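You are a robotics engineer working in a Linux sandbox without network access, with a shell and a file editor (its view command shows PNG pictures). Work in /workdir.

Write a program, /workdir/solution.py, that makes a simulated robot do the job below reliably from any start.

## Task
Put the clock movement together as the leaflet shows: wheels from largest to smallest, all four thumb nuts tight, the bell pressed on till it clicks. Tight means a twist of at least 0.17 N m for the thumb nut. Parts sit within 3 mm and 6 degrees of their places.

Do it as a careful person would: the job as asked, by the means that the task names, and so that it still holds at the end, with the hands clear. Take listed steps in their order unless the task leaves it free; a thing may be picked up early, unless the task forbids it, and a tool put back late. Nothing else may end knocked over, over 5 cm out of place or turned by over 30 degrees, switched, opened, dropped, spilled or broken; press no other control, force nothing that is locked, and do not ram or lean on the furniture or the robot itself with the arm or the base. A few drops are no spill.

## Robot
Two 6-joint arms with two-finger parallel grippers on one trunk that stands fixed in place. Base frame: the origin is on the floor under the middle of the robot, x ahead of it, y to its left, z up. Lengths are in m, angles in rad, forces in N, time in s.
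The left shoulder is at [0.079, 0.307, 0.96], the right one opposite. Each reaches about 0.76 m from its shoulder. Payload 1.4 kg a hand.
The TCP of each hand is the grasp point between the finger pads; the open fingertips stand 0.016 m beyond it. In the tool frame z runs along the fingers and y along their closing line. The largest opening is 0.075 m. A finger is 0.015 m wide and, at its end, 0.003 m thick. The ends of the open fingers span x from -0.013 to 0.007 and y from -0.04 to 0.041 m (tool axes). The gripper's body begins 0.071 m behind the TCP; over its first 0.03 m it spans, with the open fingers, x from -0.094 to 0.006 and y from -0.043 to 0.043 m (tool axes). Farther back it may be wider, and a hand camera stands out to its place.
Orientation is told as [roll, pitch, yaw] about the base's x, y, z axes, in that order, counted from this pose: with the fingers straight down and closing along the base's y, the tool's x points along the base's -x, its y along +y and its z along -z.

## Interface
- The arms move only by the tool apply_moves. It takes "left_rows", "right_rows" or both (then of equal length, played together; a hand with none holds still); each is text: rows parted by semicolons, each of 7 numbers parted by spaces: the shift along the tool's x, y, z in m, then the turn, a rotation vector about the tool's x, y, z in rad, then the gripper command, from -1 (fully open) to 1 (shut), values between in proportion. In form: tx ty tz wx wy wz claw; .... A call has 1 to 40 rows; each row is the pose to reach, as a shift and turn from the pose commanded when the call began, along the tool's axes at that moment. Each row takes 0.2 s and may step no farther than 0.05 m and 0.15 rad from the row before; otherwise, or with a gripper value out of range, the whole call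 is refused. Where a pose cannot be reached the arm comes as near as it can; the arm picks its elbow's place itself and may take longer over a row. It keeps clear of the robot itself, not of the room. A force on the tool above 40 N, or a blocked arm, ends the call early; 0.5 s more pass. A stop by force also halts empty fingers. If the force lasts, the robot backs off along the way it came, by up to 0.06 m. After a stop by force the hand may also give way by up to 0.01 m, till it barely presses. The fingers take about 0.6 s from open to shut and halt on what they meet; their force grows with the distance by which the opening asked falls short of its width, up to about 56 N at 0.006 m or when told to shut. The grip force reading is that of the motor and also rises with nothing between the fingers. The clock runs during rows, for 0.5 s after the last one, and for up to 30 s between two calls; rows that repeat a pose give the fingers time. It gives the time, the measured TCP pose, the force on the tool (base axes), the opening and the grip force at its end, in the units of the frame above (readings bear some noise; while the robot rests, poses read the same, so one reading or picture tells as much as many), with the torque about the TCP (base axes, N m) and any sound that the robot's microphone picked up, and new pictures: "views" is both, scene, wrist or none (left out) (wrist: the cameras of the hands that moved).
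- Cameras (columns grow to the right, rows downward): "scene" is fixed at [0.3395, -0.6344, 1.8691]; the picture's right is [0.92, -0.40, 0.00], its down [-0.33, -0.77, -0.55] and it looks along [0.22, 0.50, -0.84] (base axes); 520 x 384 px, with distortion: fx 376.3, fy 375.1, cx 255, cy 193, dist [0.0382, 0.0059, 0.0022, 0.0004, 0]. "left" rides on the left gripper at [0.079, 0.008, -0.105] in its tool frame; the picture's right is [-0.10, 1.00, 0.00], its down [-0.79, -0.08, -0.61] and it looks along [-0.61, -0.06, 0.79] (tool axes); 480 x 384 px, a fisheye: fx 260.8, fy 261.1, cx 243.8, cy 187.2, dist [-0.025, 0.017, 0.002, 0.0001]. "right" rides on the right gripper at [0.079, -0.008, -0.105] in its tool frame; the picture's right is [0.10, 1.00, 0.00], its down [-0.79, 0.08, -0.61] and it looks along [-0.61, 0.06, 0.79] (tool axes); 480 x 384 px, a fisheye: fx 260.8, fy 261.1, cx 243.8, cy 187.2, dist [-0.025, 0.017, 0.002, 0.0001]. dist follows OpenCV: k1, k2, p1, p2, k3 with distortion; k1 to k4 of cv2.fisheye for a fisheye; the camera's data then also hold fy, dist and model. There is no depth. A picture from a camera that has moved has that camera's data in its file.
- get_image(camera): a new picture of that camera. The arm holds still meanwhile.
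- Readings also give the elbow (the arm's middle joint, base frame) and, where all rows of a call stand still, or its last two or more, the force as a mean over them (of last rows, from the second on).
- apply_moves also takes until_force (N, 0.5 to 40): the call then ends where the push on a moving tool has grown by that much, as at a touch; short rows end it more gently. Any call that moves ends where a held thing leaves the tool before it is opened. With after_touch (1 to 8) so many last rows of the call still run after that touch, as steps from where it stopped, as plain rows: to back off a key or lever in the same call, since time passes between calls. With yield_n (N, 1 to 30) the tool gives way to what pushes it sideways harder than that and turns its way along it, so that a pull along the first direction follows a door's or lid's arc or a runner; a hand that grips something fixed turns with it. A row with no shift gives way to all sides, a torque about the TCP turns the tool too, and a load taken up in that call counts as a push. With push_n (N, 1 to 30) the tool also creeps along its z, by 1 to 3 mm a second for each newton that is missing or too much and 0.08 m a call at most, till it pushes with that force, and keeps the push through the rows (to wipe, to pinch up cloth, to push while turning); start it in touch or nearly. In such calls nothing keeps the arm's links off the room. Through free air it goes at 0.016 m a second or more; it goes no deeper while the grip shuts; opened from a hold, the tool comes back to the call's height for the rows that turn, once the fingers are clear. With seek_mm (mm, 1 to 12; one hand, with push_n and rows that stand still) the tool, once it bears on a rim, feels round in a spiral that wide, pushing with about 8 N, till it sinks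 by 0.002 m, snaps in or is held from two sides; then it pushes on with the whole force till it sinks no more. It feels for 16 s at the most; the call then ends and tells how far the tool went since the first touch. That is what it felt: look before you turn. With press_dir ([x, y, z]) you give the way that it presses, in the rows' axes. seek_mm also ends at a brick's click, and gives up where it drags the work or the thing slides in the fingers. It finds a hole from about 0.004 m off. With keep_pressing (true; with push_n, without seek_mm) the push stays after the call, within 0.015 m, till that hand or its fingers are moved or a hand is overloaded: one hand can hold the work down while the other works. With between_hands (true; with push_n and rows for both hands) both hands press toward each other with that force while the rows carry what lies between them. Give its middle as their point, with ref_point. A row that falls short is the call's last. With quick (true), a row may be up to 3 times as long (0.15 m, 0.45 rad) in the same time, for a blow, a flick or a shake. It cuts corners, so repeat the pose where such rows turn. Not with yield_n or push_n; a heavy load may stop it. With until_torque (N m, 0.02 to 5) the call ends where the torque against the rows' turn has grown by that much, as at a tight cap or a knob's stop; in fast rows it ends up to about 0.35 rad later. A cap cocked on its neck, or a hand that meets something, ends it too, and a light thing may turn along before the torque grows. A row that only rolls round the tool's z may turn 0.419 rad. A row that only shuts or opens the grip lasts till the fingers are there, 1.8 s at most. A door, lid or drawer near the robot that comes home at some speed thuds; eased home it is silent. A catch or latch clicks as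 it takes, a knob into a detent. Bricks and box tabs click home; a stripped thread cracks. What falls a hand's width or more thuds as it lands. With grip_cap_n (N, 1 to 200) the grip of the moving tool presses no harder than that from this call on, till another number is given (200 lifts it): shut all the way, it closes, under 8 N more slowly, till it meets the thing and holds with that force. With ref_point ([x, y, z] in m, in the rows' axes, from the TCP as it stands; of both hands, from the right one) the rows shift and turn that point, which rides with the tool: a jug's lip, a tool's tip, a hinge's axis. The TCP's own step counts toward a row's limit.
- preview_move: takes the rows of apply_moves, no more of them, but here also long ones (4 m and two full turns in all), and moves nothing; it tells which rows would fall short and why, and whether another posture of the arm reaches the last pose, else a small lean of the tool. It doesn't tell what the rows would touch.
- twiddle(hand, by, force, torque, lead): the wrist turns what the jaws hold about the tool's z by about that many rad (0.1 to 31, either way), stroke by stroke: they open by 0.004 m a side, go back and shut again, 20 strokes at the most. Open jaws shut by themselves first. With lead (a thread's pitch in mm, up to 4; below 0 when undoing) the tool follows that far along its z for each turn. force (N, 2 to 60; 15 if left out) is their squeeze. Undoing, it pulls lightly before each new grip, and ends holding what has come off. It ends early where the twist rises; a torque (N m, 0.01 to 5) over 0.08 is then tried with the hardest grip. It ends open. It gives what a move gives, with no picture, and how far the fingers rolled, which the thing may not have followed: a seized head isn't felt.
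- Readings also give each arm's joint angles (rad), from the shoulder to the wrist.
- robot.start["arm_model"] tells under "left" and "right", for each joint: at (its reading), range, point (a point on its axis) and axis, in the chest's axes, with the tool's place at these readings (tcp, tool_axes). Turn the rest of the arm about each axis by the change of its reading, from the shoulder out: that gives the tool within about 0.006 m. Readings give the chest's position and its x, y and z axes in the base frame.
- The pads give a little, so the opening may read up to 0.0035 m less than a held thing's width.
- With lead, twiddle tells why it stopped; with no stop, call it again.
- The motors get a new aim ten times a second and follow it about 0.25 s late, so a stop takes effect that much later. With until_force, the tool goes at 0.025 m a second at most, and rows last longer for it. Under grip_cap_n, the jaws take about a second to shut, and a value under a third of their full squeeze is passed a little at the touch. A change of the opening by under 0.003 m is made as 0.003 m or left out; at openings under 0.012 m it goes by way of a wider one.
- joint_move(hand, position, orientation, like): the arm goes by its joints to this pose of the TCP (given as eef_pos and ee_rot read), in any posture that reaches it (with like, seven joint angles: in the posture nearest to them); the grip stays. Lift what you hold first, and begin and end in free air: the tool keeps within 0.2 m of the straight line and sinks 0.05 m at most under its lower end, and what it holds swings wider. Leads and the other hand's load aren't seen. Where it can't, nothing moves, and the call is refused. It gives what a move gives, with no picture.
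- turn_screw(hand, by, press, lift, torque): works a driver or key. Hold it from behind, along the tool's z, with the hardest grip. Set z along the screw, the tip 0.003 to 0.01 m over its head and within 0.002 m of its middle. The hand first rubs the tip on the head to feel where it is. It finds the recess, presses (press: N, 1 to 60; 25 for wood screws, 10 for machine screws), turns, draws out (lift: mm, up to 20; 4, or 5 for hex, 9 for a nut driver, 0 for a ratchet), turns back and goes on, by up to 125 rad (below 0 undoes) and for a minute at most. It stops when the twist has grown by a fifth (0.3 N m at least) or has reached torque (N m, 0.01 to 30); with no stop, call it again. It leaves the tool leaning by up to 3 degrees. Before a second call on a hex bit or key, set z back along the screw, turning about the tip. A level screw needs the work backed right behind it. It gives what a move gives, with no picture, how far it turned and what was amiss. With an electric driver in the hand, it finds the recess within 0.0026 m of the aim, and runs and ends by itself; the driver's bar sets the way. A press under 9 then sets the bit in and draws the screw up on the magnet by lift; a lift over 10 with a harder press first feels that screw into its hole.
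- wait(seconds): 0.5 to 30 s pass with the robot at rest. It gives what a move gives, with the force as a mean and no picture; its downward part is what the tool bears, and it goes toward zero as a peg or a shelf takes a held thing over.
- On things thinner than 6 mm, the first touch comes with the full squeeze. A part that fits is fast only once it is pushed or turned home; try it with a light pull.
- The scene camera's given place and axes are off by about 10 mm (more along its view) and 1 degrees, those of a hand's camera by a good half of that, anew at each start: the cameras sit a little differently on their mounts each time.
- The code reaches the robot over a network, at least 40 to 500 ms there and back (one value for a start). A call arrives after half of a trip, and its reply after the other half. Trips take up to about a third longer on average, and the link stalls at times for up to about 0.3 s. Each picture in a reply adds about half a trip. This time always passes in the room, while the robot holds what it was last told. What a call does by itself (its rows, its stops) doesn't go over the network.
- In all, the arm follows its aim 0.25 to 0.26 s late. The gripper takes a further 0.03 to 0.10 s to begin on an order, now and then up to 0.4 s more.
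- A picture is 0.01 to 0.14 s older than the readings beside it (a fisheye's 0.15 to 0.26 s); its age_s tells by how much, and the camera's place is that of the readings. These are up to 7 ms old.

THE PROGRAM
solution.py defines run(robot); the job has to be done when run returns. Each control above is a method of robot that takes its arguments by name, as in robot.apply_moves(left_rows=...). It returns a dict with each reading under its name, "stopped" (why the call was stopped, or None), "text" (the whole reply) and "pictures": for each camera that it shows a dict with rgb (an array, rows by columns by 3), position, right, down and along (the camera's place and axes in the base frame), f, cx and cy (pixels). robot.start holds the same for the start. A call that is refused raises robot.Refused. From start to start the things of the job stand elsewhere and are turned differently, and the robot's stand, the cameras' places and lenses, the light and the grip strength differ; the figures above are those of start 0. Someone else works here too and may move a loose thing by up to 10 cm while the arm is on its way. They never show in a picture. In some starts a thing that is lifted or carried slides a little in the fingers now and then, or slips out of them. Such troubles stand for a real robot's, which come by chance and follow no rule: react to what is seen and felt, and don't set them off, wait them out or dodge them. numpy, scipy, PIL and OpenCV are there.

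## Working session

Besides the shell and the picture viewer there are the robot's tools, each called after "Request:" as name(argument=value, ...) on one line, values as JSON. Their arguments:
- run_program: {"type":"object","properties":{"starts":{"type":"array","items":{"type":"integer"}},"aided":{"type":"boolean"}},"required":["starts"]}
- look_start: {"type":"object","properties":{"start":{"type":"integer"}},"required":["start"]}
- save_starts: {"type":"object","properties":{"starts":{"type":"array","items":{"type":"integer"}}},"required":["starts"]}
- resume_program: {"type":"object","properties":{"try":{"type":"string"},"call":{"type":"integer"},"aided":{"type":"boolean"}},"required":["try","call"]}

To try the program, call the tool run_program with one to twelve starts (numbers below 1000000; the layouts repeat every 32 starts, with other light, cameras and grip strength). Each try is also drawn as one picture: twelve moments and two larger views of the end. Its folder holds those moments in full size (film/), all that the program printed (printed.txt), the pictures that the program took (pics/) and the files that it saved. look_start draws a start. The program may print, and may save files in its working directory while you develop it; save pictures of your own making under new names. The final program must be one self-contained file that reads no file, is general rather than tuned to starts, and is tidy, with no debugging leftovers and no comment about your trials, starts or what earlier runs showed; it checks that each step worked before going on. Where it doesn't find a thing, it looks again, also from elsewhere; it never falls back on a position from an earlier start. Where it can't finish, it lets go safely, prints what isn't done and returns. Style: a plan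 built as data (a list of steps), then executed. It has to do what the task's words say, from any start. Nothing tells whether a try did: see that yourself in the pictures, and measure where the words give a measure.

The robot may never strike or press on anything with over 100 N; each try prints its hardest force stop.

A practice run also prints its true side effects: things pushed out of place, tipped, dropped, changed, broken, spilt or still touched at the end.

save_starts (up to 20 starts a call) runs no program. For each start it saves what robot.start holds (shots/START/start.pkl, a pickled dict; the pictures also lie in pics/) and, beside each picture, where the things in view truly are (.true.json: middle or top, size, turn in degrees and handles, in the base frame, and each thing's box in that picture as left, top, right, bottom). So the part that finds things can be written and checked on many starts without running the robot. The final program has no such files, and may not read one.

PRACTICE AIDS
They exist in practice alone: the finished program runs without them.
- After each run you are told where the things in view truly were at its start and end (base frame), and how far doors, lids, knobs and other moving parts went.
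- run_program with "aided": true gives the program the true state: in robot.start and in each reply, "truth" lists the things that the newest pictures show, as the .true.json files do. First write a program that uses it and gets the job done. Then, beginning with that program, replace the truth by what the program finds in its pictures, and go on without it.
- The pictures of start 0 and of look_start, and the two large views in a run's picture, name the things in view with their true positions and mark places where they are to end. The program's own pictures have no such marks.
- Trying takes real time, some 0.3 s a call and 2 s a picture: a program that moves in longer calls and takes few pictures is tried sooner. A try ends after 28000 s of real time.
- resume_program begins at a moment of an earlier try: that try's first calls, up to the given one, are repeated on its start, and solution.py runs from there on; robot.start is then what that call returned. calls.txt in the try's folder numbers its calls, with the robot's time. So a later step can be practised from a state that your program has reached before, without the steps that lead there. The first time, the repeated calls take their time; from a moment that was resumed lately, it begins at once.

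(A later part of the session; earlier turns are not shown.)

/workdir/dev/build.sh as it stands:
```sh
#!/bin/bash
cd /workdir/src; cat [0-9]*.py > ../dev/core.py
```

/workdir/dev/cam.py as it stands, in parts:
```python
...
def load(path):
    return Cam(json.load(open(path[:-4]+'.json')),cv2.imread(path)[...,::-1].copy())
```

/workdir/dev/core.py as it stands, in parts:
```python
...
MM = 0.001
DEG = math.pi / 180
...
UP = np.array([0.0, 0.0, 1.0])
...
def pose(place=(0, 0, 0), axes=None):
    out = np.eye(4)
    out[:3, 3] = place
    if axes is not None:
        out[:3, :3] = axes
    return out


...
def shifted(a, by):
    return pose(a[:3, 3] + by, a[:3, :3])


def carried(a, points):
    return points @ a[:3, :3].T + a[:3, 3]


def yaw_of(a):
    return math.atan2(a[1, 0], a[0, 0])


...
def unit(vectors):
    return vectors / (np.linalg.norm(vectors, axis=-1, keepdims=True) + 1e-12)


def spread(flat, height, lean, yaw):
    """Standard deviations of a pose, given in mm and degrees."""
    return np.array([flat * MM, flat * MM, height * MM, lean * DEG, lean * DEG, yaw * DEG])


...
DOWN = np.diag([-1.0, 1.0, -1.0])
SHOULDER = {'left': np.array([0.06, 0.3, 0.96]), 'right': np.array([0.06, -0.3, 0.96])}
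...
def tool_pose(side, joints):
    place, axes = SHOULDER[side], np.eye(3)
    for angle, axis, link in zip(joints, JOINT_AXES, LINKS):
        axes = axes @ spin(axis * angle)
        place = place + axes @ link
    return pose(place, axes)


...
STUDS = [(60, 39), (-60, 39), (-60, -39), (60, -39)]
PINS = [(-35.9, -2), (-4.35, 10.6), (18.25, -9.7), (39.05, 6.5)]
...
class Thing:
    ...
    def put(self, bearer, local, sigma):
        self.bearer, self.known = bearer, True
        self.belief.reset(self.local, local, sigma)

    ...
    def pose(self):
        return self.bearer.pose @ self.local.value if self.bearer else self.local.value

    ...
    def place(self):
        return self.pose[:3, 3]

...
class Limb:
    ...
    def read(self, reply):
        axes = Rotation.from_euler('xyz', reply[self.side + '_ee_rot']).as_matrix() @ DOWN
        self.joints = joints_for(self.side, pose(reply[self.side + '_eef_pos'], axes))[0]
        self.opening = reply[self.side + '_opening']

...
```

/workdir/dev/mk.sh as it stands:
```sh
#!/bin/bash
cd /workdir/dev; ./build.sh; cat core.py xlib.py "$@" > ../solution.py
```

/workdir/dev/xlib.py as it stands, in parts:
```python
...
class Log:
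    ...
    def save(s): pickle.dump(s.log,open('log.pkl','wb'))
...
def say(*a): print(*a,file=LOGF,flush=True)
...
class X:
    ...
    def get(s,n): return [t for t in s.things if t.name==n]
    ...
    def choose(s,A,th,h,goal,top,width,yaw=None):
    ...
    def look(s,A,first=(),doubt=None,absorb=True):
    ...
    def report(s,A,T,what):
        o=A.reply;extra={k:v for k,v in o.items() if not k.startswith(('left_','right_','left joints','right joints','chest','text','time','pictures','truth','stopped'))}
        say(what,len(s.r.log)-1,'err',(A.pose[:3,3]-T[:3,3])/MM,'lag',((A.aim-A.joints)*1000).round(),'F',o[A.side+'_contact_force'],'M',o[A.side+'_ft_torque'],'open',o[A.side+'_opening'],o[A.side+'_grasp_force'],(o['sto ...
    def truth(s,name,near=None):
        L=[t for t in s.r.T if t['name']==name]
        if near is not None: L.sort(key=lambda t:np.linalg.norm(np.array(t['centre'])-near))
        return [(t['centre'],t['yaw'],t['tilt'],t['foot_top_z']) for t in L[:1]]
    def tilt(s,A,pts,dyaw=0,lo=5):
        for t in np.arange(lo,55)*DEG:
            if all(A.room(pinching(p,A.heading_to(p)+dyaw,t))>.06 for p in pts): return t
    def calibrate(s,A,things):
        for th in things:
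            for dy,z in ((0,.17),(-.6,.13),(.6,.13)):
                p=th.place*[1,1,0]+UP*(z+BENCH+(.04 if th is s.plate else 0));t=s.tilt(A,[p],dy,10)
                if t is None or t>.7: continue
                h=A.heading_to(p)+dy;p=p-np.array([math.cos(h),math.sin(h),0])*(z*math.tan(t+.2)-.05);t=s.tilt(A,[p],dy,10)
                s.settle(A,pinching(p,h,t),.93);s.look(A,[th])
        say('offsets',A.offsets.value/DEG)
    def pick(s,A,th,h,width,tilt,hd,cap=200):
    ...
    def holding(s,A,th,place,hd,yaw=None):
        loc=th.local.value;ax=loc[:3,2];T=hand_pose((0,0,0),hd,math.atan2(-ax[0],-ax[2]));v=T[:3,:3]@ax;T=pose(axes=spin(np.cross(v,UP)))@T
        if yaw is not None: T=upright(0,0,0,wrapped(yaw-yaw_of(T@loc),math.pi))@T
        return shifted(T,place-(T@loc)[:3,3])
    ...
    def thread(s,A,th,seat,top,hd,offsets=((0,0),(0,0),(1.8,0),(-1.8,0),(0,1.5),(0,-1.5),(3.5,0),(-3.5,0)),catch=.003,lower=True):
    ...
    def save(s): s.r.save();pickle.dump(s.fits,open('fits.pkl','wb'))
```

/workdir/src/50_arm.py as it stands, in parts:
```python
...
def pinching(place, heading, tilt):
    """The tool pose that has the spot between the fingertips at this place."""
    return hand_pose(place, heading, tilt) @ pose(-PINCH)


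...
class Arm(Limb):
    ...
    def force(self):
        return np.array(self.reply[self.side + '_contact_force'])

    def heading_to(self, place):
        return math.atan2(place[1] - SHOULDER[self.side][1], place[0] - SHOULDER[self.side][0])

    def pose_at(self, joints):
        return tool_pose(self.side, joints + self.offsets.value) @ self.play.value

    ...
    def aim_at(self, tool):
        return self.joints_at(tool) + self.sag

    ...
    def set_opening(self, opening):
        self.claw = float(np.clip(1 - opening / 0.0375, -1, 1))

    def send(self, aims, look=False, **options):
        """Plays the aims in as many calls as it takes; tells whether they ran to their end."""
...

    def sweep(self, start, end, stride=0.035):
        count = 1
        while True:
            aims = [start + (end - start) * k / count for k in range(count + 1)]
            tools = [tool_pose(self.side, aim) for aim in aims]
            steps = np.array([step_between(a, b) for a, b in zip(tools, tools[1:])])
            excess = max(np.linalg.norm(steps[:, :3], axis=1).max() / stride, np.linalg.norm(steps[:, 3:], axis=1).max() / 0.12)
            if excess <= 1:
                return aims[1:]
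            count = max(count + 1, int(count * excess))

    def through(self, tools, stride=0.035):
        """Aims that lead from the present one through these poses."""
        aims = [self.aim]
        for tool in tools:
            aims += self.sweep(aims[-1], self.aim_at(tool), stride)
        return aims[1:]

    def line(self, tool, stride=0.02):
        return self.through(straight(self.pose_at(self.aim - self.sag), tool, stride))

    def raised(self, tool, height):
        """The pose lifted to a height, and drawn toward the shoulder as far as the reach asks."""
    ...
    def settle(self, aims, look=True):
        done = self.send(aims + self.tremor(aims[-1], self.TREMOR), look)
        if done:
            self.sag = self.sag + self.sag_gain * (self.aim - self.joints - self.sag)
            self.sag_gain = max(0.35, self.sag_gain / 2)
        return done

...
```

```bash
cd /workdir; cut -c1-230 runs/014_start24/log.txt | grep -vE '^  (look|trim|held)|^(left|right|chest|time)' | tail -n +7 | head -150
```

```text
settle 7 err [-2.06 -2.96 -1.57] lag [ -0.  11.  12. -14.  -2.  -2.] F [-0.2, 0.3, -0.5] M [0.0, -0.01, 0.01] open 0.0363 0.0  
settle 8 err [-1.1  -1.88  0.32] lag [  0.  16.   9. -11.  -2.   0.] F [0.7, 0.5, 0.2] M [-0.03, 0.01, -0.04] open 0.0363 0.1  
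turn 11 err [0. 0. 0.] lag [ -4.  11.  11.   0. -14.  12.] F [-0.1, -0.1, -1.8] M [-0.31, 0.1, 0.06] open 0.0223 55.3  
   truth [([0.375, 0.0, 0.846], 86.0, 0, [0.839, 0.853])] [([0.446, -0.015, 0.803], 135.0, 0, [0.76, 0.847])]
turn 16 err [0. 0. 0.] lag [ -6.  14.   9.  -1. -13.  13.] F [-0.5, -0.1, 1.0] M [-0.36, 0.11, 0.07] open 0.0223 55.0  
   truth [([0.375, 0.0, 0.845], -49.0, 0, [0.838, 0.852])] [([0.446, -0.015, 0.803], 135.0, 0, [0.76, 0.847])]
turn 21 err [0. 0. 0.] lag [ -5.  11.  10.  -3. -13.  11.] F [0.1, 1.6, 0.4] M [-0.37, 0.09, 0.07] open 0.0223 55.1  
   truth [([0.375, 0.0, 0.845], 176.0, 0, [0.838, 0.852])] [([0.446, -0.015, 0.803], 135.0, 0, [0.76, 0.847])]
turn 26 err [0. 0. 0.] lag [ -5.  15.  13.  -8. -16.  13.] F [0.2, 0.1, 0.5] M [-0.32, 0.12, 0.06] open 0.0223 55.1  
   truth [([0.375, 0.0, 0.845], 42.0, 0, [0.838, 0.852])] [([0.446, -0.015, 0.803], 135.0, 0, [0.76, 0.847])]
turn 31 err [0. 0. 0.] lag [ -5.  16.  16. -12. -14.   8.] F [3.3, 2.8, 2.2] M [-0.31, 0.15, 0.07] open 0.0223 54.9  
   truth [([0.375, 0.0, 0.844], -94.0, 0, [0.837, 0.851])] [([0.446, -0.015, 0.803], 135.0, 0, [0.76, 0.847])]
turn 36 err [0. 0. 0.] lag [ -6.  12.   9.  -3. -17.  12.] F [2.4, 1.8, 0.1] M [-0.32, 0.14, 0.06] open 0.0223 55.1  
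   truth [([0.375, 0.0, 0.844], 132.0, 0, [0.837, 0.851])] [([0.446, -0.015, 0.803], 135.0, 0, [0.76, 0.847])]
turn 41 err [0. 0. 0.] lag [ -3.  13.  12.  -5. -11.  17.] F [0.4, 1.6, -0.8] M [-0.31, 0.04, 0.06] open 0.0223 55.0  
   truth [([0.375, 0.0, 0.843], -3.0, 0, [0.836, 0.85])] [([0.446, -0.015, 0.803], 135.0, 0, [0.76, 0.847])]
turn 46 err [0. 0. 0.] lag [ -4.  15.  14.  -7. -14.  13.] F [2.6, 2.2, 1.2] M [-0.4, 0.21, 0.07] open 0.0223 55.4  
   truth [([0.375, 0.0, 0.843], -138.0, 0, [0.836, 0.85])] [([0.446, -0.015, 0.803], 135.0, 0, [0.76, 0.847])]
turn 51 err [0. 0. 0.] lag [0. 0. 0. 0. 0. 0.] F [-0.2, -0.2, -0.1] M [-0.04, -0.04, -0.06] open 0.0223 55.1 stopped in row 23 (right hand): the torque grew by the amount asked; the commanded pose is 
   truth [([0.375, 0.0, 0.843], 94.0, 0, [0.836, 0.85])] [([0.446, -0.015, 0.803], 135.0, 0, [0.76, 0.847])]
stopped in row 23 (right hand): the torque grew by the amount asked; the commanded pose is now the measured one
stopped at -61.10247371668904
turn 56 err [0. 0. 0.] lag [0. 0. 0. 0. 0. 0.] F [0.5, 1.1, 0.9] M [-0.17, 0.19, -0.07] open 0.0221 55.6 stopped in row 3 (right hand): the torque grew by the amount asked; the commanded pose is  
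   truth [([0.375, 0.0, 0.843], 90.0, 0, [0.836, 0.85])] [([0.446, -0.015, 0.803], 135.0, 0, [0.76, 0.847])]
stopped in row 3 (right hand): the torque grew by the amount asked; the commanded pose is now the measured one
stopped at 66.16033872456437
open 57 err [0. 0. 0.] lag [-0.  1. -2.  3.  2.  7.] F [-0.2, -0.3, -0.1] M [-0.04, 0.0, -0.06] open 0.0331 0.0  
   truth [([0.375, 0.0, 0.843], 90.0, 0, [0.836, 0.85])] [([0.446, -0.015, 0.803], 135.0, 0, [0.76, 0.847])]
shut 61 err [0. 0. 0.] lag [ -3.   9.   5. -15.   8.  21.] F [0.5, 1.7, 2.7] M [-0.14, 0.12, 0.0] open 0.0221 55.5  
   truth [([0.375, 0.0, 0.843], 91.0, 0, [0.836, 0.85])] [([0.446, -0.015, 0.803], 135.0, 0, [0.76, 0.847])]
step 0 112.5 62 err [0. 0. 0.] lag [ -3.   5.   7. -13.  14.  40.] F [1.3, -0.3, 0.9] M [-0.1, 0.06, 0.12] open 0.0221 55.4  
   truth [([0.375, 0.0, 0.843], 90.0, 0, [0.836, 0.85])] [([0.446, -0.015, 0.803], 135.0, 0, [0.76, 0.847])]
step 1 110.5 63 err [0. 0. 0.] lag [ -3.   5.   7. -12.  13.  45.] F [1.2, 0.0, 0.7] M [-0.13, 0.28, 0.16] open 0.0221 54.5  
   truth [([0.375, 0.0, 0.843], 88.0, 0, [0.836, 0.85])] [([0.446, -0.015, 0.803], 135.0, 0, [0.76, 0.847])]
step 2 108.5 64 err [0. 0. 0.] lag [ -4.   5.   7. -12.  11.  48.] F [0.7, -0.3, 1.5] M [-0.2, 0.37, 0.18] open 0.0221 55.7  
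   truth [([0.375, 0.0, 0.843], 85.0, 0, [0.836, 0.85])] [([0.446, -0.015, 0.803], 135.0, 0, [0.76, 0.847])]
step 3 106.0 65 err [0. 0. 0.] lag [ -4.   4.   8. -12.  11.  47.] F [0.7, -0.4, 0.4] M [-0.19, 0.27, 0.21] open 0.0221 55.6  
   truth [([0.375, 0.0, 0.843], 83.0, 0, [0.836, 0.85])] [([0.446, -0.015, 0.803], 135.0, 0, [0.76, 0.847])]
step 4 104.0 66 err [0. 0. 0.] lag [ -5.   3.  10. -14.  10.  50.] F [1.2, 0.4, 1.3] M [-0.18, 0.31, 0.17] open 0.0221 55.8  
   truth [([0.375, 0.0, 0.843], 81.0, 0, [0.836, 0.85])] [([0.446, -0.015, 0.803], 135.0, 0, [0.76, 0.847])]
step 5 101.6 67 err [0. 0. 0.] lag [ -6.   4.   9. -12.   7.  47.] F [1.7, -0.5, 0.4] M [-0.23, 0.53, 0.22] open 0.0221 55.1  
   truth [([0.375, 0.0, 0.843], 79.0, 0, [0.836, 0.85])] [([0.446, -0.015, 0.803], 135.0, 0, [0.76, 0.847])]
step 6 99.7 68 err [0. 0. 0.] lag [ -4.   4.   8. -12.   9.  55.] F [0.9, -0.4, 0.7] M [-0.23, 0.35, 0.22] open 0.0221 55.5  
   truth [([0.375, 0.0, 0.843], 77.0, 0, [0.836, 0.85])] [([0.446, -0.015, 0.803], 135.0, 0, [0.76, 0.847])]
step 7 97.4 69 err [0. 0. 0.] lag [ -3.   4.   8. -11.  11.  56.] F [2.3, 0.8, 1.0] M [-0.31, 0.46, 0.28] open 0.0221 55.1  
   truth [([0.375, 0.0, 0.843], 75.0, 0, [0.836, 0.85])] [([0.446, -0.015, 0.803], 135.0, 0, [0.76, 0.847])]
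step 8 95.3 70 err [0. 0. 0.] lag [-4.  5.  6. -9. 12. 58.] F [2.3, 0.7, 0.5] M [-0.33, 0.54, 0.31] open 0.0221 54.6  
   truth [([0.375, 0.0, 0.843], 73.0, 0, [0.836, 0.85])] [([0.446, -0.015, 0.803], 135.0, 0, [0.76, 0.847])]
step 9 92.7 71 err [0. 0. 0.] lag [ -5.   4.   8. -10.  10.  53.] F [0.7, -1.4, 0.4] M [-0.27, 0.5, 0.23] open 0.0221 54.9  
   truth [([0.375, 0.0, 0.843], 70.0, 0, [0.836, 0.85])] [([0.446, -0.015, 0.803], 135.0, 0, [0.76, 0.847])]
step 10 90.1 72 err [0. 0. 0.] lag [ -3.   3.   9. -10.  10.  50.] F [1.8, 0.9, 0.7] M [-0.26, 0.43, 0.2] open 0.0221 55.3  
   truth [([0.375, 0.0, 0.843], 68.0, 0, [0.836, 0.85])] [([0.446, -0.015, 0.803], 135.0, 0, [0.76, 0.847])]
step 11 88.0 73 err [0. 0. 0.] lag [ -5.   3.  11. -10.   8.  51.] F [1.9, 0.1, 1.6] M [-0.15, 0.5, 0.19] open 0.0221 55.4  
   truth [([0.375, 0.0, 0.843], 65.0, 0, [0.836, 0.85])] [([0.446, -0.015, 0.803], 135.0, 0, [0.76, 0.847])]
step 12 85.6 74 err [0. 0. 0.] lag [-3.  4.  9. -7.  9. 49.] F [1.8, -0.3, 0.4] M [-0.07, 0.45, 0.22] open 0.0221 54.7  
   truth [([0.375, 0.0, 0.843], 63.0, 0, [0.836, 0.85])] [([0.446, -0.015, 0.803], 135.0, 0, [0.76, 0.847])]
step 13 83.0 75 err [0. 0. 0.] lag [-2.  2. 11. -8. 11. 47.] F [-0.7, -1.4, 0.7] M [-0.13, 0.45, 0.13] open 0.0221 54.8  
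   truth [([0.375, 0.0, 0.843], 61.0, 0, [0.836, 0.85])] [([0.446, -0.015, 0.803], 135.0, 0, [0.76, 0.847])]
step 14 81.2 76 err [0. 0. 0.] lag [-4.  3. 11. -8. 10. 54.] F [2.0, 1.2, -0.3] M [-0.13, 0.45, 0.21] open 0.0221 54.7  
   truth [([0.375, 0.0, 0.843], 59.0, 0, [0.836, 0.85])] [([0.446, -0.015, 0.803], 135.0, 0, [0.76, 0.847])]
step 15 78.7 77 err [0. 0. 0.] lag [-3.  4. 10. -6. 10. 50.] F [2.2, 0.6, 1.8] M [-0.09, 0.44, 0.21] open 0.0221 55.0  
   truth [([0.375, 0.0, 0.843], 56.0, 0, [0.836, 0.85])] [([0.446, -0.015, 0.803], 135.0, 0, [0.76, 0.847])]
step 16 76.7 78 err [0. 0. 0.] lag [-2.  3. 11. -7. 13. 56.] F [1.1, -0.1, 0.1] M [-0.11, 0.35, 0.2] open 0.0221 54.9  
   truth [([0.375, 0.0, 0.843], 54.0, 0, [0.836, 0.85])] [([0.446, -0.015, 0.803], 135.0, 0, [0.76, 0.847])]
step 17 74.1 79 err [0. 0. 0.] lag [-1.  3. 11. -7. 12. 52.] F [3.2, 0.4, 1.7] M [-0.13, 0.41, 0.21] open 0.0221 54.9  
   truth [([0.375, 0.0, 0.843], 52.0, 0, [0.836, 0.85])] [([0.446, -0.015, 0.803], 135.0, 0, [0.76, 0.847])]
step 18 71.7 80 err [0. 0. 0.] lag [-2.  1. 13. -8. 11. 49.] F [0.5, -0.1, 0.9] M [-0.14, 0.35, 0.21] open 0.0221 55.1  
   truth [([0.375, 0.0, 0.843], 49.0, 0, [0.836, 0.85])] [([0.446, -0.015, 0.803], 135.0, 0, [0.76, 0.847])]
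step 19 69.7 81 err [0. 0. 0.] lag [-1.  1. 14. -8. 13. 55.] F [1.5, 0.4, 0.8] M [-0.16, 0.36, 0.2] open 0.0221 54.9  
   truth [([0.375, 0.0, 0.843], 47.0, 0, [0.836, 0.85])] [([0.446, -0.015, 0.803], 135.0, 0, [0.76, 0.847])]
step 20 67.4 82 err [0. 0. 0.] lag [-1.  1. 14. -8. 13. 54.] F [1.2, -0.1, 1.9] M [-0.02, 0.25, 0.21] open 0.0221 54.7  
   truth [([0.375, 0.0, 0.843], 45.0, 0, [0.836, 0.85])] [([0.446, -0.015, 0.803], 135.0, 0, [0.76, 0.847])]
step 21 65.0 83 err [0. 0. 0.] lag [-2.  2. 14. -7. 12. 52.] F [0.8, -0.3, 0.3] M [-0.04, 0.3, 0.22] open 0.0221 55.2  
   truth [([0.375, 0.0, 0.843], 42.0, 0, [0.836, 0.85])] [([0.446, -0.015, 0.803], 135.0, 0, [0.76, 0.847])]
open 84 err [0. 0. 0.] lag [-2.  3. 13. -3.  7. 27.] F [-0.2, 0.3, -0.2] M [-0.02, 0.03, -0.01] open 0.0331 0.1  
   truth [([0.375, 0.0, 0.843], 43.0, 0, [0.836, 0.85])] [([0.446, -0.015, 0.803], 135.0, 0, [0.76, 0.847])]
up 85 err [0. 0. 0.] lag [ -1. -23.   4.   0.   4.  19.] F [-1.0, 0.6, -1.7] M [0.01, -0.01, 0.03] open 0.0331 0.0  
   truth [([0.375, 0.0, 0.843], 43.0, 0, [0.836, 0.85])] [([0.446, -0.015, 0.803], 135.0, 0, [0.76, 0.847])]
bell (np.float64(12.35), np.float64(0.19198621771937624), np.float64(-0.10972698888407627), np.float64(0.6352521514500973), np.float64(0.02015161020916145), np.float64(0.008986788335184763))
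settle 86 err [ 4.24  2.96 -4.81] lag [ -8. -18.  24. -10.  10.  11.] F [-0.3, 0.7, -0.1] M [0.02, 0.01, 0.01] open 0.0331 0.3  
settle 87 err [ 3.79  2.44 -4.19] lag [-10. -23.  27.  -6.   7.   8.] F [0.6, 1.4, 0.0] M [0.03, 0.0, 0.03] open 0.0331 0.0  
settle 88 err [ 1.88  0.77 -1.85] lag [ -9. -20.  27. -11.   4.   7.] F [-0.9, -0.1, 0.6] M [0.01, -0.01, -0.01] open 0.0331 0.0  
settle 89 err [ 1.36  0.61 -2.11] lag [ -9. -25.  30. -12.   6.   7.] F [-1.4, -0.1, -0.6] M [-0.04, -0.04, -0.01] open 0.0331 0.1  
settle 90 err [ 0.86  0.05 -2.07] lag [ -7. -27.  30. -11.   8.  10.] F [-0.9, -0.1, 0.2] M [-0.01, -0.03, 0.0] open 0.0331 0.1  
grip 91 err [ 1.16  0.36 -2.06] lag [ -8. -27.  31. -11.   5.   9.] F [-0.6, 0.2, 0.0] M [-0.02, 0.03, 0.01] open 0.0282 55.0  
in hand [-0.84 -0.49  9.26] [-0.19 -0.   -0.98]
lift 92 err [0. 0. 0.] lag [ -8. -43.  21.  -4.   7.   9.] F [-1.0, 0.1, -2.4] M [-0.04, -0.04, 0.01] open 0.0282 54.8  
in hand [-0.83  0.19  9.46] [-0.18  0.   -0.98] est [ 414.04 -337.7   812.93] [([0.411, -0.338, 0.815], 106.0, 1, [0.8, 0.829])]
settle 93 err [ 0.17 -2.29  1.81] lag [ -2. -15.  24. -15.  11.  16.] F [2.7, 1.8, 0.9] M [-0.05, 0.0, 0.0] open 0.0282 54.6  
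settle 94 err [-0.27  0.76 -3.1 ] lag [ -5. -20.  19.  -9.   8.  13.] F [1.5, 1.7, 0.2] M [-0.02, -0.02, -0.04] open 0.0282 54.5  
  miss [0.07 0.22 0.  ] height 6.468686842999838
  nod [ 0.85 -0.7   4.15] dq [-1.  4.  2. -1.  1. -0.] lag2 18 dF -0.2
  nod [ 0.39 -0.15  3.03] dq [-1.  6.  3. -1.  0.  0.] lag2 22 dF -0.3
  nod [-0.69  0.03 -1.52] dq [-0. 17.  1.  1. -0. -1.] lag2 18 dF -0.3
  nod [-1.6  -0.47 -3.73] dq [-1. 14. 15. -8. -0. -0.] lag2 26 dF -0.5
  nod [-1.75 -0.5  -6.75] dq [-1. 21. 15. -9.  1.  0.] lag2 26 dF 0.5
TRY copper 0 (0, 0) aimed [0.19 0.13] end [-2.04  0.03 -6.57] IN dF 0.5 [(1, [0.86, 0.889])]
press 101 err [-1.09 -0.54 12.76] lag [-4. 10.  9. -2.  8. 12.] F [0.8, 0.0, 0.1] M [-0.02, -0.01, 0.0] open 0.0282 54.7  
    [([0.444, -0.017, 0.874], 149.0, 1, [0.859, 0.888])]
press 102 err [-1.36 -1.32  7.55] lag [-3.  9.  3.  1.  9. 13.] F [0.7, 1.0, 0.4] M [-0.02, 0.0, 0.02] open 0.0282 55.0  
    [([0.443, -0.017, 0.869], 149.0, 0, [0.855, 0.883])]
press 103 err [-1.36 -1.22  7.45] lag [ -3.   9.  15. -11.   9.  13.] F [0.3, 1.1, 1.5] M [-0.01, 0.0, -0.01] open 0.0282 54.8  
    [([0.443, -0.017, 0.869], 149.0, 0, [0.855, 0.883])]
press 104 err [-1.55 -1.42  6.85] lag [ -3.  11.  21. -19.   9.  13.] F [1.7, 1.4, 5.7] M [-0.01, 0.02, 0.04] open 0.0283 55.0  
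    [([0.443, -0.017, 0.868], 149.0, 4, [0.852, 0.885])]
press 105 err [-1.45 -1.52  6.65] lag [ -3.  11.  32. -29.   9.  14.] F [2.9, 1.7, 7.1] M [-0.01, 0.01, 0.0] open 0.0283 54.7  
    [([0.443, -0.017, 0.868], 149.0, 5, [0.852, 0.885])]
press 106 err [-1.54 -1.51  6.17] lag [ -3.  25.  16. -19.   6.  13.] F [-3.4, -3.0, 3.4] M [0.0, 0.0, -0.03] open 0.0283 55.0  
    [([0.443, -0.017, 0.868], 149.0, 5, [0.852, 0.885])]
press 107 err [-1.74 -1.11  6.07] lag [ -4.  25.  27. -30.   6.  12.] F [-0.9, -1.1, 5.9] M [0.02, -0.03, -0.02] open 0.0283 54.8  
    [([0.443, -0.017, 0.868], 149.0, 6, [0.852, 0.885])]
press 108 err [-2.04 -0.91  5.86] lag [ -5.  27.  35. -40.   6.  11.] F [-0.5, 0.2, 7.4] M [-0.01, 0.01, 0.02] open 0.0283 54.7  
    [([0.443, -0.017, 0.868], 149.0, 6, [0.852, 0.885])]
press 109 err [-1.94 -1.11  5.67] lag [ -5.  30.  41. -48.   6.  12.] F [1.9, 0.5, 9.3] M [0.0, 0.01, -0.01] open 0.0283 55.6  
    [([0.443, -0.017, 0.868], 149.0, 6, [0.852, 0.885])]
press 110 err [-1.94 -1.01  5.57] lag [ -5.  31.  51. -59.   6.  11.] F [-0.2, 0.8, 10.0] M [0.02, -0.04, 0.01] open 0.0283 54.7  
    [([0.443, -0.017, 0.868], 149.0, 6, [0.852, 0.885])]
press 111 err [-2.12 -1.2   5.37] lag [ -5.  44.  39. -52.   6.  12.] F [-1.8, -0.2, 10.6] M [0.04, -0.08, 0.0] open 0.0283 54.9  
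    [([0.443, -0.017, 0.868], 149.0, 7, [0.851, 0.885])]
press 112 err [-2.33 -0.4   5.27] lag [ -6.  44.  51. -64.   8.  13.] F [0.8, -1.3, 11.5] M [0.02, 0.0, -0.02] open 0.0283 55.0  
    [([0.443, -0.017, 0.868], 149.0, 7, [0.851, 0.885])]
press 113 err [-2.22 -0.6   5.07] lag [ -5.  48.  53. -69.   8.  13.] F [-0.9, -0.4, 11.8] M [0.05, -0.03, 0.02] open 0.0283 55.2  
    [([0.443, -0.017, 0.868], 149.0, 7, [0.851, 0.886])]
press 114 err [-2.12 -0.6   4.87] lag [ -5.  51.  59. -77.   8.  11.] F [-0.2, 0.6, 14.0] M [0.03, -0.04, 0.0] open 0.0283 55.1  
    [([0.443, -0.017, 0.868], 149.0, 7, [0.851, 0.886])]
press 115 err [-2.52 -0.29  4.68] lag [ -6.  58.  58. -80.   8.  12.] F [-1.5, 0.2, 15.1] M [0.02, -0.02, -0.01] open 0.0283 54.8  
    [([0.443, -0.017, 0.868], 149.0, 7, [0.851, 0.886])]
press 116 err [-2.31 -0.69  4.48] lag [ -5.  68.  52. -78.   8.  11.] F [-1.9, -1.3, 15.7] M [0.05, -0.03, 0.02] open 0.0283 54.4  
    [([0.443, -0.017, 0.868], 149.0, 8, [0.851, 0.886])]
press 117 err [-2.61 -0.28  4.39] lag [ -6.  73.  55. -84.   8.  12.] F [-1.8, -1.2, 15.9] M [0.06, 0.0, 0.03] open 0.0283 55.4  
    [([0.443, -0.017, 0.868], 149.0, 8, [0.851, 0.886])]
press 118 err [-2.71 -0.08  4.19] lag [ -7.  76.  59. -91.   8.  12.] F [-2.5, -2.2, 16.9] M [0.06, -0.07, 0.02] open 0.0283 54.8  
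    [([0.443, -0.017, 0.868], 149.0, 8, [0.85, 0.886])]
press 119 err [-2.4  -0.38  3.79] lag [ -6.  81.  61. -96.   8.  11.] F [-2.7, -1.6, 18.7] M [0.02, -0.04, -0.01] open 0.0283 55.3  
    [([0.443, -0.017, 0.868], 149.0, 8, [0.85, 0.886])]
press 120 err [-2.2  -0.58  3.69] lag [  -5.   84.   68. -105.    8.   11.] F [-2.4, -0.5, 18.6] M [0.02, -0.06, -0.02] open 0.0283 54.9  
    [([0.443, -0.017, 0.868], 149.0, 8, [0.85, 0.886])]
press 121 err [-2.29 -0.37  3.4 ] lag [  -6.   92.   64. -106.    8.   11.] F [-4.1, -2.2, 19.0] M [0.02, -0.07, -0.02] open 0.0283 55.5  
    [([0.443, -0.017, 0.868], 149.0, 8, [0.85, 0.886])]
press 122 err [-2.29 -0.37  3.3 ] lag [  -6.   96.   68. -113.    8.   11.] F [-3.4, -2.7, 20.9] M [0.04, -0.09, 0.03] open 0.0283 55.4  
    [([0.443, -0.017, 0.868], 149.0, 8, [0.85, 0.886])]
press 123 err [-1.99 -0.57  3.5 ] lag [  -5.   98.   76. -123.    8.   11.] F [-3.0, -1.2, 21.5] M [0.08, -0.03, 0.01] open 0.0283 55.1  
    [([0.443, -0.017, 0.868], 149.0, 8, [0.85, 0.886])]
press 124 err [-2.19 -0.27  3.3 ] lag [  -6.  107.   72. -124.    8.   11.] F [-3.6, -2.6, 22.7] M [0.06, -0.06, -0.01] open 0.0283 55.0  
    [([0.443, -0.017, 0.868], 149.0, 9, [0.85, 0.886])]
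press 125 err [-2.18 -0.26  3.11] lag [  -6.  114.   70. -126.    8.   11.] F [-4.3, -2.7, 23.0] M [0.07, -0.04, 0.03] open 0.0283 55.1  
    [([0.443, -0.017, 0.868], 149.0, 9, [0.85, 0.886])]
    [([0.443, -0.017, 0.868], 149.0, 9, [0.85, 0.886])]
    [([0.444, -0.016, 0.938], 149.0, 9, [0.92, 0.956])]
```

```bash
cd /workdir; sed -n '392,396p' runs/014_start24/calls.txt; python - <<'E'
s=open('src/50_arm.py').read()
s=s.replace('''    def sweep(self''','''    def sync(self):
        """In free air: after a stop the robot's own aim is unknown, and a move by the joints sets it anew."""
        tool, self.aim, self.sag, self.sag_gain = tool_pose(self.side, self.joints), self.joints, np.zeros(6), 1.0
        self.reply = self.robot.joint_move(hand=self.side, position=list(tool[:3, 3]), like=self.reply[self.side + '_joint angles'],
                                           orientation=list(Rotation.from_matrix(tool[:3, :3] @ DOWN).as_euler('xyz')))
        self.read(self.reply)

    def sweep(self''')
open('src/50_arm.py','w').write(s)
import pickle
L=pickle.load(open('runs/014_start24/log.pkl','rb'));print(L[5][2].keys());print(L[5][2].get('left joints'),L[51][2]['text'][-600:])
E
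cat > dev/x7.py <<'E'
DOWN4=pose(axes=DOWN)
def nuts(robot):
    x=X(robot);A=x.R
    try:
        F=x.get('clock front plate')[0];W=.0252;tilt=8*DEG
        N=[t for t in x.get('thumb nut') if t.bearer][0];A.set_opening(W+.01)
        x.calibrate(A,[x.plate])
        Bl=x.get('copper bell')[0];seat=lambda:x.plate.pose@pose(np.array([0,0,73+23-10])*MM)
        c=x.choose(A,Bl,.025,seat()[:3,3],.024,.014);say('bell',c);x.pick(A,Bl,.025,.014,c[1],c[2])
        x.thread(A,Bl,seat,.010,c[3],lower=False)
        for i in range(25):
            A.send(A.line(shifted(A.pose_at(A.aim-A.sag),-UP*.004),.004)*2,i%2==0);x.report(A,x.holding(A,Bl,seat()[:3,3],c[3]),'press');say('   ',x.truth('copper bell'))
            if 'click' in A.reply['text'] or A.reply['stopped'] or A.force[2]>30: say(A.reply['text']);break
        A.send([A.aim]*2,True);say('   ',x.truth('copper bell'))
        A.send(A.sweep(A.aim,A.joints+A.sag));A.set_opening(.04);A.send([A.aim]*4);A.held=None;Bl.put(x.plate,pose(np.array([0,0,86])*MM),spread(1,3,1,.01));A.send(A.line(A.raised(A.pose,.95),.008),True);say('   ',x.truth('copper bell'));A.sync()
        h0=A.heading_to(N.place)-.5;R=40*DEG
        def rep(w):
            x.report(A,A.pose,w);say('   truth',x.truth('thumb nut',N.place),x.truth('clock back plate')[0][:2])
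            if 'crack' in A.reply['text']: say(A.reply['text'])
        G=lambda a,up=0:pinching(N.place+UP*(.009+up),h0+a,tilt)
        arc=lambda a,b,up=0:A.through([G(a+(b-a)*k/n,up) for n in [int(abs(b-a)/.08)+1] for k in range(1,n+1)])
        A.set_opening(W+.01);x.settle(A,G(R,.03),.93);x.look(A,[N],spread(1,2,.1,.01));x.settle(A,G(R,.0));x.look(A,[N]);x.settle(A,G(R,.0));x.look(A,[N])
        for i in range(7):
            A.settle(A.line(G(R)),False);A.claw=1;A.send([A.aim]*3)
            for a,b in ((R,0),(0,-R)):
                ok=A.send(arc(a,b),True,until_torque=.6);rep('turn')
                if not ok: break
            A.set_opening(W+.008);A.send([A.aim]*3)
            if not ok: break
            A.send(arc(-R,R,.002))
        A.send(A.line(A.raised(A.pose,.93),.008));A.sync();tilt=0;h0=A.heading_to(N.place)
        x.settle(A,G(0,.03),.93);x.look(A,[N]);x.settle(A,G(0));x.look(A,[N]);x.settle(A,G(0))
        for tq in (.25,.5):
            o=x.r.twiddle(hand='right',by=6,torque=tq,lead=1);say(o['text']);x.r.get_image(camera='right');rep('twiddle')
        A.read(o);A.aim=A.joints;A.send(A.line(A.raised(A.pose,.93),.008))
    finally: x.save()
def drag(robot):
    x=X(robot)
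    try:
        P=x.plate;mode='pin' if P.place[1]>.025 else 'stud'
        A=x.R if abs(yaw_of(P.pose))>2.95 else x.L
        x.calibrate(A,[P])
        at=PINS[1] if mode=='pin' else min(STUDS,key=lambda a:np.linalg.norm(carried(P.pose,np.array([*a,50])*MM)-SHOULDER[A.side]))
        z=50 if mode=='pin' else 48
        spot=lambda:carried(P.pose,np.array([*at,z])*MM);t=x.tilt(A,[spot(),spot()+UP*.05]);say(mode,A.side,t/DEG);hd=A.heading_to(spot());A.set_opening(.022)
        for up in (.045,.02,0,0):
            x.settle(A,pinching(spot()+UP*up,hd,t),.93 if up>.04 else None);x.look(A,[P])
        A.claw=1;A.send([A.aim]*4,True);x.report(A,A.pose,'grip');T=A.pose;goal=T;way=unit((np.array([.43,0,0])-P.place)*[1,1,0])
        for i in range(14):
            goal=shifted(goal,way*.008)
            A.sag=A.sag+.6*(A.aim-A.joints-A.sag)*(i>0)
            A.send(A.through([goal],.004)+[A.aim_at(goal)],i%2==1);x.report(A,goal,'drag');say('   ',x.truth('clock back plate'))
        A.sag=A.sag*0;A.send(A.sweep(A.aim,A.joints));A.set_opening(.022);A.send([A.aim]*4,True);x.report(A,goal,'open');say('   ',x.truth('clock back plate'))
        A.send(A.line(A.raised(A.pose,.93),.008),True);say('   ',x.truth('clock back plate'))
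    finally: x.save()
def run(robot): (nuts if robot.start['time']>10 else drag)(robot)
E
dev/mk.sh x7.py
```

```text
392 1019.6 s apply_moves
393 1021.5 s apply_moves
394 1024.4 s apply_moves
395 1030.3 s apply_moves
396 1033.5 s apply_moves
dict_keys(['stopped', 'text', 'time', 'left_eef_pos', 'left_ee_rot', 'left_contact_force', 'left_ft_torque', 'left_opening', 'left_grasp_force', 'left_joint angles', 'left_elbow', 'right_eef_pos', 'right_ee_rot', 'right_contact_force', 'right_ft_torque', 'right_opening', 'right_grasp_force', 'right_joint angles', 'right_elbow', "right joints allow a turn about the tool's z of", 'chest position', 'chest axes', 'truth', 'pictures'])
None 062, 1.224]
right_eef_pos: [0.3744, -0.004, 0.8547]
right_ee_rot: [-0.012, -0.174, -0.328]
right_contact_force: [-0.2, -0.2, -0.1]
right_ft_torque: [-0.04, -0.04, -0.06]
right_opening: 0.0223
right_grasp_force: 55.1
right_joint angles: [0.73, 0.702, 0.0, 1.358, 1.007, 1.73, 1.052]
right_elbow: [0.202, -0.1729, 1.1618]
right joints allow a turn about the tool's z of: [0.873, -3.142]
chest position: [0.0001, -0.0001, 0.96]
chest axes: [[1.0, 0.0, 0.0], [0.0, 1.0, 0.0], [0.0, 0.0, 1.0]]
stopped in row 23 (right hand): the torque grew by the amount asked; the commanded pose is now the measured one
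```

Request:
resume_program(try="014_start24", call=394, aided=true)

```text
start 24: the program ran to its end; ended at 1248 s after 73 calls; force stops 0; side effects: none; picture: runs/015_start24/film.png
truly, at the start (base frame, m): clock back plate middle [0.446, -0.015, 0.803], turned 134.0 degrees; spring barrel middle [0.394, 0.279, 0.788], turned -92.0 degrees; large wheel middle [0.396, 0.356, 0.788], turned -92.0 degrees; middle wheel middle [0.392, 0.206, 0.788], turned -92.0 degrees; small wheel middle [0.39, 0.143, 0.788], turned -92.0 degrees; blued pillar middle [0.328, 0.338, 0.789], turned -92.0 degrees; blued pillar middle [0.326, 0.282, 0.789], turned -92.0 degrees; blued pillar middle [0.324, 0.226, 0.789], turned -92.0 degrees; blued pillar middle [0.323, 0.17, 0.789], turned -92.0 degrees; clock front plate middle [0.388, -0.205, 0.786], turned -90.0 degrees; thumb nut middle [0.528, -0.449, 0.767], turned 40.0 degrees; thumb nut middle [0.516, -0.197, 0.767], turned 82.0 degrees; thumb nut middle [0.445, -0.492, 0.767], turned -10.0 degrees; thumb nut middle [0.382, -0.436, 0.767], turned 102.0 degrees; copper bell middle [0.414, -0.339, 0.774], turned 106.0 degrees; plate rest middle [0.388, -0.205, 0.765], turned -90.0 degrees
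truly, at the end (base frame, m): clock back plate middle [0.445, -0.015, 0.803], turned 135.0 degrees; spring barrel middle [0.472, -0.039, 0.811], turned -118.0 degrees; large wheel middle [0.441, -0.026, 0.811], turned -140.0 degrees; middle wheel middle [0.439, 0.004, 0.811], turned -153.0 degrees; small wheel middle [0.413, 0.008, 0.811], turned -75.0 degrees; blued pillar middle [0.375, -0.001, 0.812], turned -144.0 degrees; blued pillar middle [0.516, -0.03, 0.812], turned -110.0 degrees; blued pillar middle [0.432, 0.055, 0.812], turned -100.0 degrees; clock front plate middle [0.445, -0.015, 0.849], turned -46.0 degrees; thumb nut middle [0.528, -0.449, 0.767], turned 40.0 degrees; thumb nut middle [0.516, -0.197, 0.767], turned 82.0 degrees; thumb nut middle [0.445, -0.492, 0.767], turned -10.0 degrees; thumb nut middle [0.374, -0.001, 0.843], turned 41.0 degrees; copper bell middle [0.445, -0.015, 0.859], turned 148.0 degrees; plate rest middle [0.388, -0.205, 0.765], turned -90.0 degrees; green baize board middle [0.361, 0.252, 0.772], turned -92.0 degrees
truly, parts that move: sewing drawer number eight slides from 0 (shut) to 133 (open) mm: 0 at the start, 0 to 0 on the way, 0 at the end
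```

```bash
cd /workdir; cut -c1-230 runs/015_start24/log.txt | grep -vE '^  (look|trim|held)|^(left|right|chest|time)' | tail -n +7 | head -120
```

```text
bell (np.float64(12.35), np.float64(0.19198621771937624), np.float64(-0.10972698888407627), np.float64(0.6355608812520821), np.float64(0.02215161020916145), np.float64(0.009671100207899127))
settle 8 err [-1.88  0.27 -0.86] lag [ 0.  1. -4.  1.  2.  1.] F [-0.8, 0.2, 0.0] M [0.02, -0.01, 0.0] open 0.0331 0.1  
settle 9 err [-0.5  -0.59 -1.13] lag [ 1. -3. -0.  2. -1.  1.] F [-0.9, -0.2, 0.3] M [0.0, -0.01, 0.0] open 0.0331 0.0  
settle 10 err [-1.72  0.33 -1.24] lag [ 1. -4. -1. -2.  2.  0.] F [0.0, 0.5, 0.1] M [0.01, 0.01, 0.05] open 0.0331 0.1  
settle 11 err [-0.14  0.5   0.14] lag [-1. -3.  1. -2.  0. -1.] F [-0.1, -0.6, 0.1] M [-0.04, 0.01, -0.02] open 0.0331 0.1  
grip 12 err [ 1.32  0.75 -0.12] lag [-2. -3.  2. -0. -2.  0.] F [-0.8, -0.6, 0.9] M [0.01, -0.01, -0.02] open 0.0135 54.7  
in hand [-0.32 -0.86 11.15] [-0.19 -0.   -0.98]
lift 13 err [0. 0. 0.] lag [ -2. -17.  -9.   2.   1.  -1.] F [-1.3, -1.3, -1.2] M [-0.02, -0.05, -0.02] open 0.0135 54.9  
in hand [-0.77 -0.04 10.67] [-0.17  0.   -0.99] est [ 414.64 -336.37  814.55] [([0.41, -0.338, 0.816], 106.0, 1, [0.802, 0.831])]
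settle 14 err [-1.13 -0.62  0.01] lag [-1.  0. -4. -2. -1. -1.] F [-1.5, -1.1, -1.4] M [-0.02, 0.0, -0.06] open 0.0135 54.8  
settle 15 err [ 0.59  0.12 -1.74] lag [  0.  -1. -10.   5.   1.   1.] F [0.5, -0.3, 0.4] M [0.0, 0.0, 0.02] open 0.0135 55.1  
  miss [ 0.77 -0.1   0.  ] height 8.522035377956927
  seen [-0.54  0.14  0.  ]
  nod [0.53 0.45 0.94] dq [ 0. 17.  3. -5.  1.  0.] lag2 12 dF -0.2
  nod [-0.03  0.41 -1.28] dq [-0. 20.  6. -7.  0. -0.] lag2 15 dF -0.6
  nod [-0.18 -0.04 -2.19] dq [-1. 22.  6. -7.  0.  1.] lag2 18 dF 0.5
  nod [ 0.73  0.04 -3.79] dq [-1. 28.  2. -9.  0.  1.] lag2 19 dF 0.9
  nod [ 1.15  0.11 -5.9 ] dq [ -1.  30.   6. -15.   0.   1.] lag2 23 dF 1.2
TRY copper 0 (0, 0) aimed [-0.35  0.44] end [ 2.43  0.19 -5.45] IN dF 1.2 [(1, [0.851, 0.879])]
press 27 err [ 1.87  1.48 -0.32] lag [ -0.  26. -20.  20.  -1.   1.] F [-1.7, -1.7, 1.7] M [0.05, -0.02, -0.02] open 0.0135 54.7  
    [([0.445, -0.015, 0.86], 148.0, 1, [0.846, 0.875])]
press 28 err [ 2.26  1.48 -0.42] lag [ 0. 26. -5.  6. -1.  1.] F [1.4, 0.8, 4.5] M [0.0, -0.04, 0.0] open 0.0135 55.2  
    [([0.446, -0.015, 0.86], 148.0, 1, [0.846, 0.874])]
press 29 err [ 2.97  1.38 -0.71] lag [ 1. 27.  8. -6. -1.  0.] F [-2.3, -1.3, 4.8] M [0.08, -0.07, -0.09] open 0.0135 55.3  
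    [([0.446, -0.014, 0.86], 148.0, 1, [0.846, 0.874])]
press 30 err [ 2.46  2.08 -0.91] lag [ -1.  28.  21. -20.  -2.  -1.] F [-0.8, -0.7, 5.3] M [0.05, -0.07, -0.03] open 0.0135 54.9  
    [([0.446, -0.014, 0.86], 148.0, 0, [0.846, 0.874])]
press 31 err [ 2.37  2.09 -1.11] lag [ -1.  33.  27. -30.  -1.   0.] F [0.2, 0.8, 7.9] M [0.06, -0.06, -0.01] open 0.0135 54.6  
    [([0.446, -0.014, 0.86], 148.0, 0, [0.846, 0.874])]
press 32 err [ 2.37  2.09 -1.3 ] lag [ -1.  38.  34. -39.  -2.  -2.] F [1.0, 0.6, 10.7] M [-0.01, -0.04, -0.01] open 0.0135 55.4  
    [([0.446, -0.014, 0.86], 148.0, 0, [0.846, 0.874])]
press 33 err [ 2.48  2.3  -1.59] lag [ -1.  43.  39. -46.  -2.  -2.] F [0.0, 0.3, 10.0] M [0.0, 0.02, -0.03] open 0.0135 55.2  
    [([0.446, -0.014, 0.86], 148.0, 0, [0.846, 0.874])]
press 34 err [ 2.58  2.2  -1.89] lag [ -1.  45.  50. -59.  -2.  -1.] F [1.5, 0.6, 13.1] M [-0.02, 0.03, 0.0] open 0.0135 54.9  
    [([0.446, -0.014, 0.86], 148.0, 0, [0.846, 0.874])]
press 35 err [ 2.49  2.3  -1.97] lag [ -1.  54.  50. -64.  -1.  -1.] F [-1.3, -1.2, 12.3] M [-0.06, -0.04, -0.02] open 0.0135 54.6  
    [([0.446, -0.014, 0.86], 148.0, 0, [0.846, 0.874])]
press 36 err [ 2.21  1.81 -2.06] lag [  0.  64.  47. -68.   0.  -1.] F [-1.5, -0.7, 13.0] M [0.0, 0.02, 0.02] open 0.0135 54.6  
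    [([0.446, -0.014, 0.86], 148.0, 0, [0.846, 0.874])]
press 37 err [ 2.32  1.62 -2.24] lag [  1.  73.  46. -72.   1.   1.] F [-2.6, -1.7, 16.2] M [0.02, -0.01, 0.01] open 0.0135 55.3  
    [([0.446, -0.014, 0.86], 148.0, 0, [0.846, 0.874])]
press 38 err [ 2.02  2.02 -2.44] lag [ -0.  78.  53. -82.   0.  -0.] F [-1.0, -0.6, 17.8] M [-0.03, -0.02, -0.02] open 0.0135 55.2  
    [([0.446, -0.014, 0.86], 148.0, 0, [0.846, 0.874])]
press 39 err [ 2.52  2.02 -2.73] lag [ -0.  82.  60. -92.  -1.  -1.] F [-2.1, -2.2, 16.8] M [0.0, -0.07, -0.05] open 0.0135 55.4  
    [([0.446, -0.014, 0.86], 148.0, 0, [0.846, 0.874])]
press 40 err [ 2.42  2.13 -2.93] lag [  -0.   86.   68. -104.   -1.   -1.] F [-2.0, -0.8, 18.2] M [-0.03, -0.06, -0.01] open 0.0135 55.2  
    [([0.446, -0.014, 0.86], 148.0, 0, [0.846, 0.874])]
press 41 err [ 2.04  2.04 -4.11] lag [  -1.   97.   59. -102.   -1.   -1.] F [-3.5, -2.8, 19.5] M [0.05, -0.06, 0.03] open 0.0135 54.5  {'heard': 'snap'}
    [([0.446, -0.015, 0.859], 148.0, 0, [0.845, 0.873])]
press 42 err [ 2.24  1.84 -4.21] lag [  -0.  103.   65. -112.   -0.    0.] F [-3.5, -2.5, 19.7] M [-0.02, 0.0, 0.01] open 0.0135 55.0  
    [([0.446, -0.015, 0.859], 148.0, 0, [0.845, 0.873])]
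press 43 err [ 2.35  1.64 -4.3 ] lag [   0.  110.   67. -120.   -0.    0.] F [-3.0, -2.1, 21.6] M [-0.01, -0.04, 0.04] open 0.0135 55.1  
    [([0.446, -0.015, 0.859], 148.0, 0, [0.845, 0.873])]
press 44 err [ 2.35  1.74 -4.6 ] lag [   0.  117.   69. -127.   -0.    0.] F [-5.3, -3.0, 23.2] M [0.04, -0.12, 0.03] open 0.0135 54.5  
    [([0.446, -0.015, 0.859], 148.0, 0, [0.845, 0.873])]
press 45 err [ 2.05  2.15 -4.7 ] lag [  -1.  122.   75. -138.   -1.   -1.] F [-3.6, -3.9, 25.1] M [0.04, -0.06, 0.03] open 0.0135 54.6  
    [([0.446, -0.015, 0.859], 148.0, 0, [0.845, 0.873])]
press 46 err [ 1.85  2.55 -4.89] lag [  -2.  129.   77. -145.   -1.   -2.] F [-3.1, -3.4, 25.2] M [-0.05, -0.03, 0.02] open 0.0135 55.5  
    [([0.446, -0.015, 0.859], 148.0, 0, [0.845, 0.873])]
press 47 err [ 2.16  2.25 -5.18] lag [  -1.  138.   76. -150.   -1.   -2.] F [-6.7, -5.2, 26.2] M [0.03, -0.08, 0.04] open 0.0135 54.7  
    [([0.446, -0.015, 0.859], 148.0, 0, [0.845, 0.873])]
press 48 err [ 2.37  1.85 -5.28] lag [   0.  144.   81. -161.   -1.   -1.] F [-6.5, -3.9, 27.3] M [0.01, -0.08, 0.01] open 0.0135 55.1  
    [([0.446, -0.015, 0.859], 148.0, 0, [0.845, 0.873])]
press 49 err [ 2.07  1.75 -6.79] lag [  -0.  147.   85. -171.   -0.   -0.] F [-5.4, -3.9, 29.0] M [0.01, -0.11, 0.03] open 0.0135 55.2  
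    [([0.446, -0.014, 0.859], 148.0, 0, [0.845, 0.873])]
press 50 err [ 1.36  2.45 -8.6 ] lag [  -2.  149.   90. -181.   -1.   -1.] F [-4.8, -4.2, 30.2] M [-0.04, -0.11, 0.0] open 0.0135 55.0  
    [([0.446, -0.014, 0.859], 148.0, 0, [0.845, 0.873])]
    [([0.446, -0.014, 0.859], 148.0, 0, [0.845, 0.873])]
    [([0.446, -0.014, 0.859], 148.0, 0, [0.845, 0.873])]
settle 56 err [-0.33 -0.81 -0.81] lag [ 0.  1. -5.  2. -3. -3.] F [-0.9, -1.3, 0.7] M [0.0, -0.05, 0.01] open 0.0355 0.0  
settle 57 err [-0.31 -0.09  0.65] lag [ 0.  0. -1. -3. -1.  1.] F [-0.7, 0.7, -0.2] M [-0.03, 0.0, 0.02] open 0.0355 0.1  
settle 58 err [0.3  1.36 0.31] lag [-1. -2.  3. -2.  0. -0.] F [-0.4, -0.7, 0.5] M [-0.01, 0.03, -0.01] open 0.0355 0.1  
turn 61 err [0. 0. 0.] lag [ -4. -10.  10.  15.  -6.  63.] F [2.4, 0.4, 0.0] M [0.06, -0.03, 0.48] open 0.0221 54.6  
   truth [([0.375, 0.0, 0.843], 42.0, 0, [0.836, 0.85])] ([0.446, -0.015, 0.803], 135.0)
turn 62 err [0. 0. 0.] lag [0. 0. 0. 0. 0. 0.] F [-0.7, -0.3, -0.1] M [0.0, -0.04, 0.01] open 0.0 42.1 stopped in row 8 (right hand): the held thing left the tool; the commanded pose is now the 
   truth [([0.375, 0.0, 0.843], 41.0, 0, [0.836, 0.85])] ([0.445, -0.015, 0.803], 134.0)
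settle 66 err [-0.34 -0.86  0.  ] lag [ 1.  3. -5.  1. -1. -1.] F [-0.1, -1.3, 0.9] M [-0.02, 0.0, 0.0] open 0.033 0.1  
settle 67 err [ 0.27  0.4  -0.99] lag [-0.  0. -5.  3. -2. -0.] F [-0.1, -1.5, 0.7] M [-0.01, 0.02, 0.0] open 0.033 0.0  
settle 68 err [-0.37  0.14 -0.5 ] lag [ 0. -1. -3.  1.  1.  2.] F [-0.4, 0.3, -0.4] M [0.01, 0.0, 0.0] open 0.033 0.0  
fingers rolled: 1.152
strokes: 3
stopped: the twist at the wrist rose to the torque asked for
twiddle 70 err [0. 0. 0.] lag [ 0. -1. -3.  1.  1.  2.] F [-0.4, 0.3, -0.4] M [0.01, 0.0, 0.0] open 0.033 0.0  
   truth [([0.375, 0.0, 0.843], 41.0, 0, [0.836, 0.85])] ([0.445, -0.015, 0.803], 135.0)
fingers rolled: 0.07
strokes: 2
stopped: the twist at the wrist rose to the torque asked for
twiddle 72 err [0. 0. 0.] lag [ 0. -1. -3.  1.  1.  2.] F [-0.4, 0.3, -0.4] M [0.01, 0.0, 0.0] open 0.033 0.0  
   truth [([0.374, -0.001, 0.843], 41.0, 0, [0.836, 0.85])] ([0.445, -0.015, 0.803], 135.0)
```

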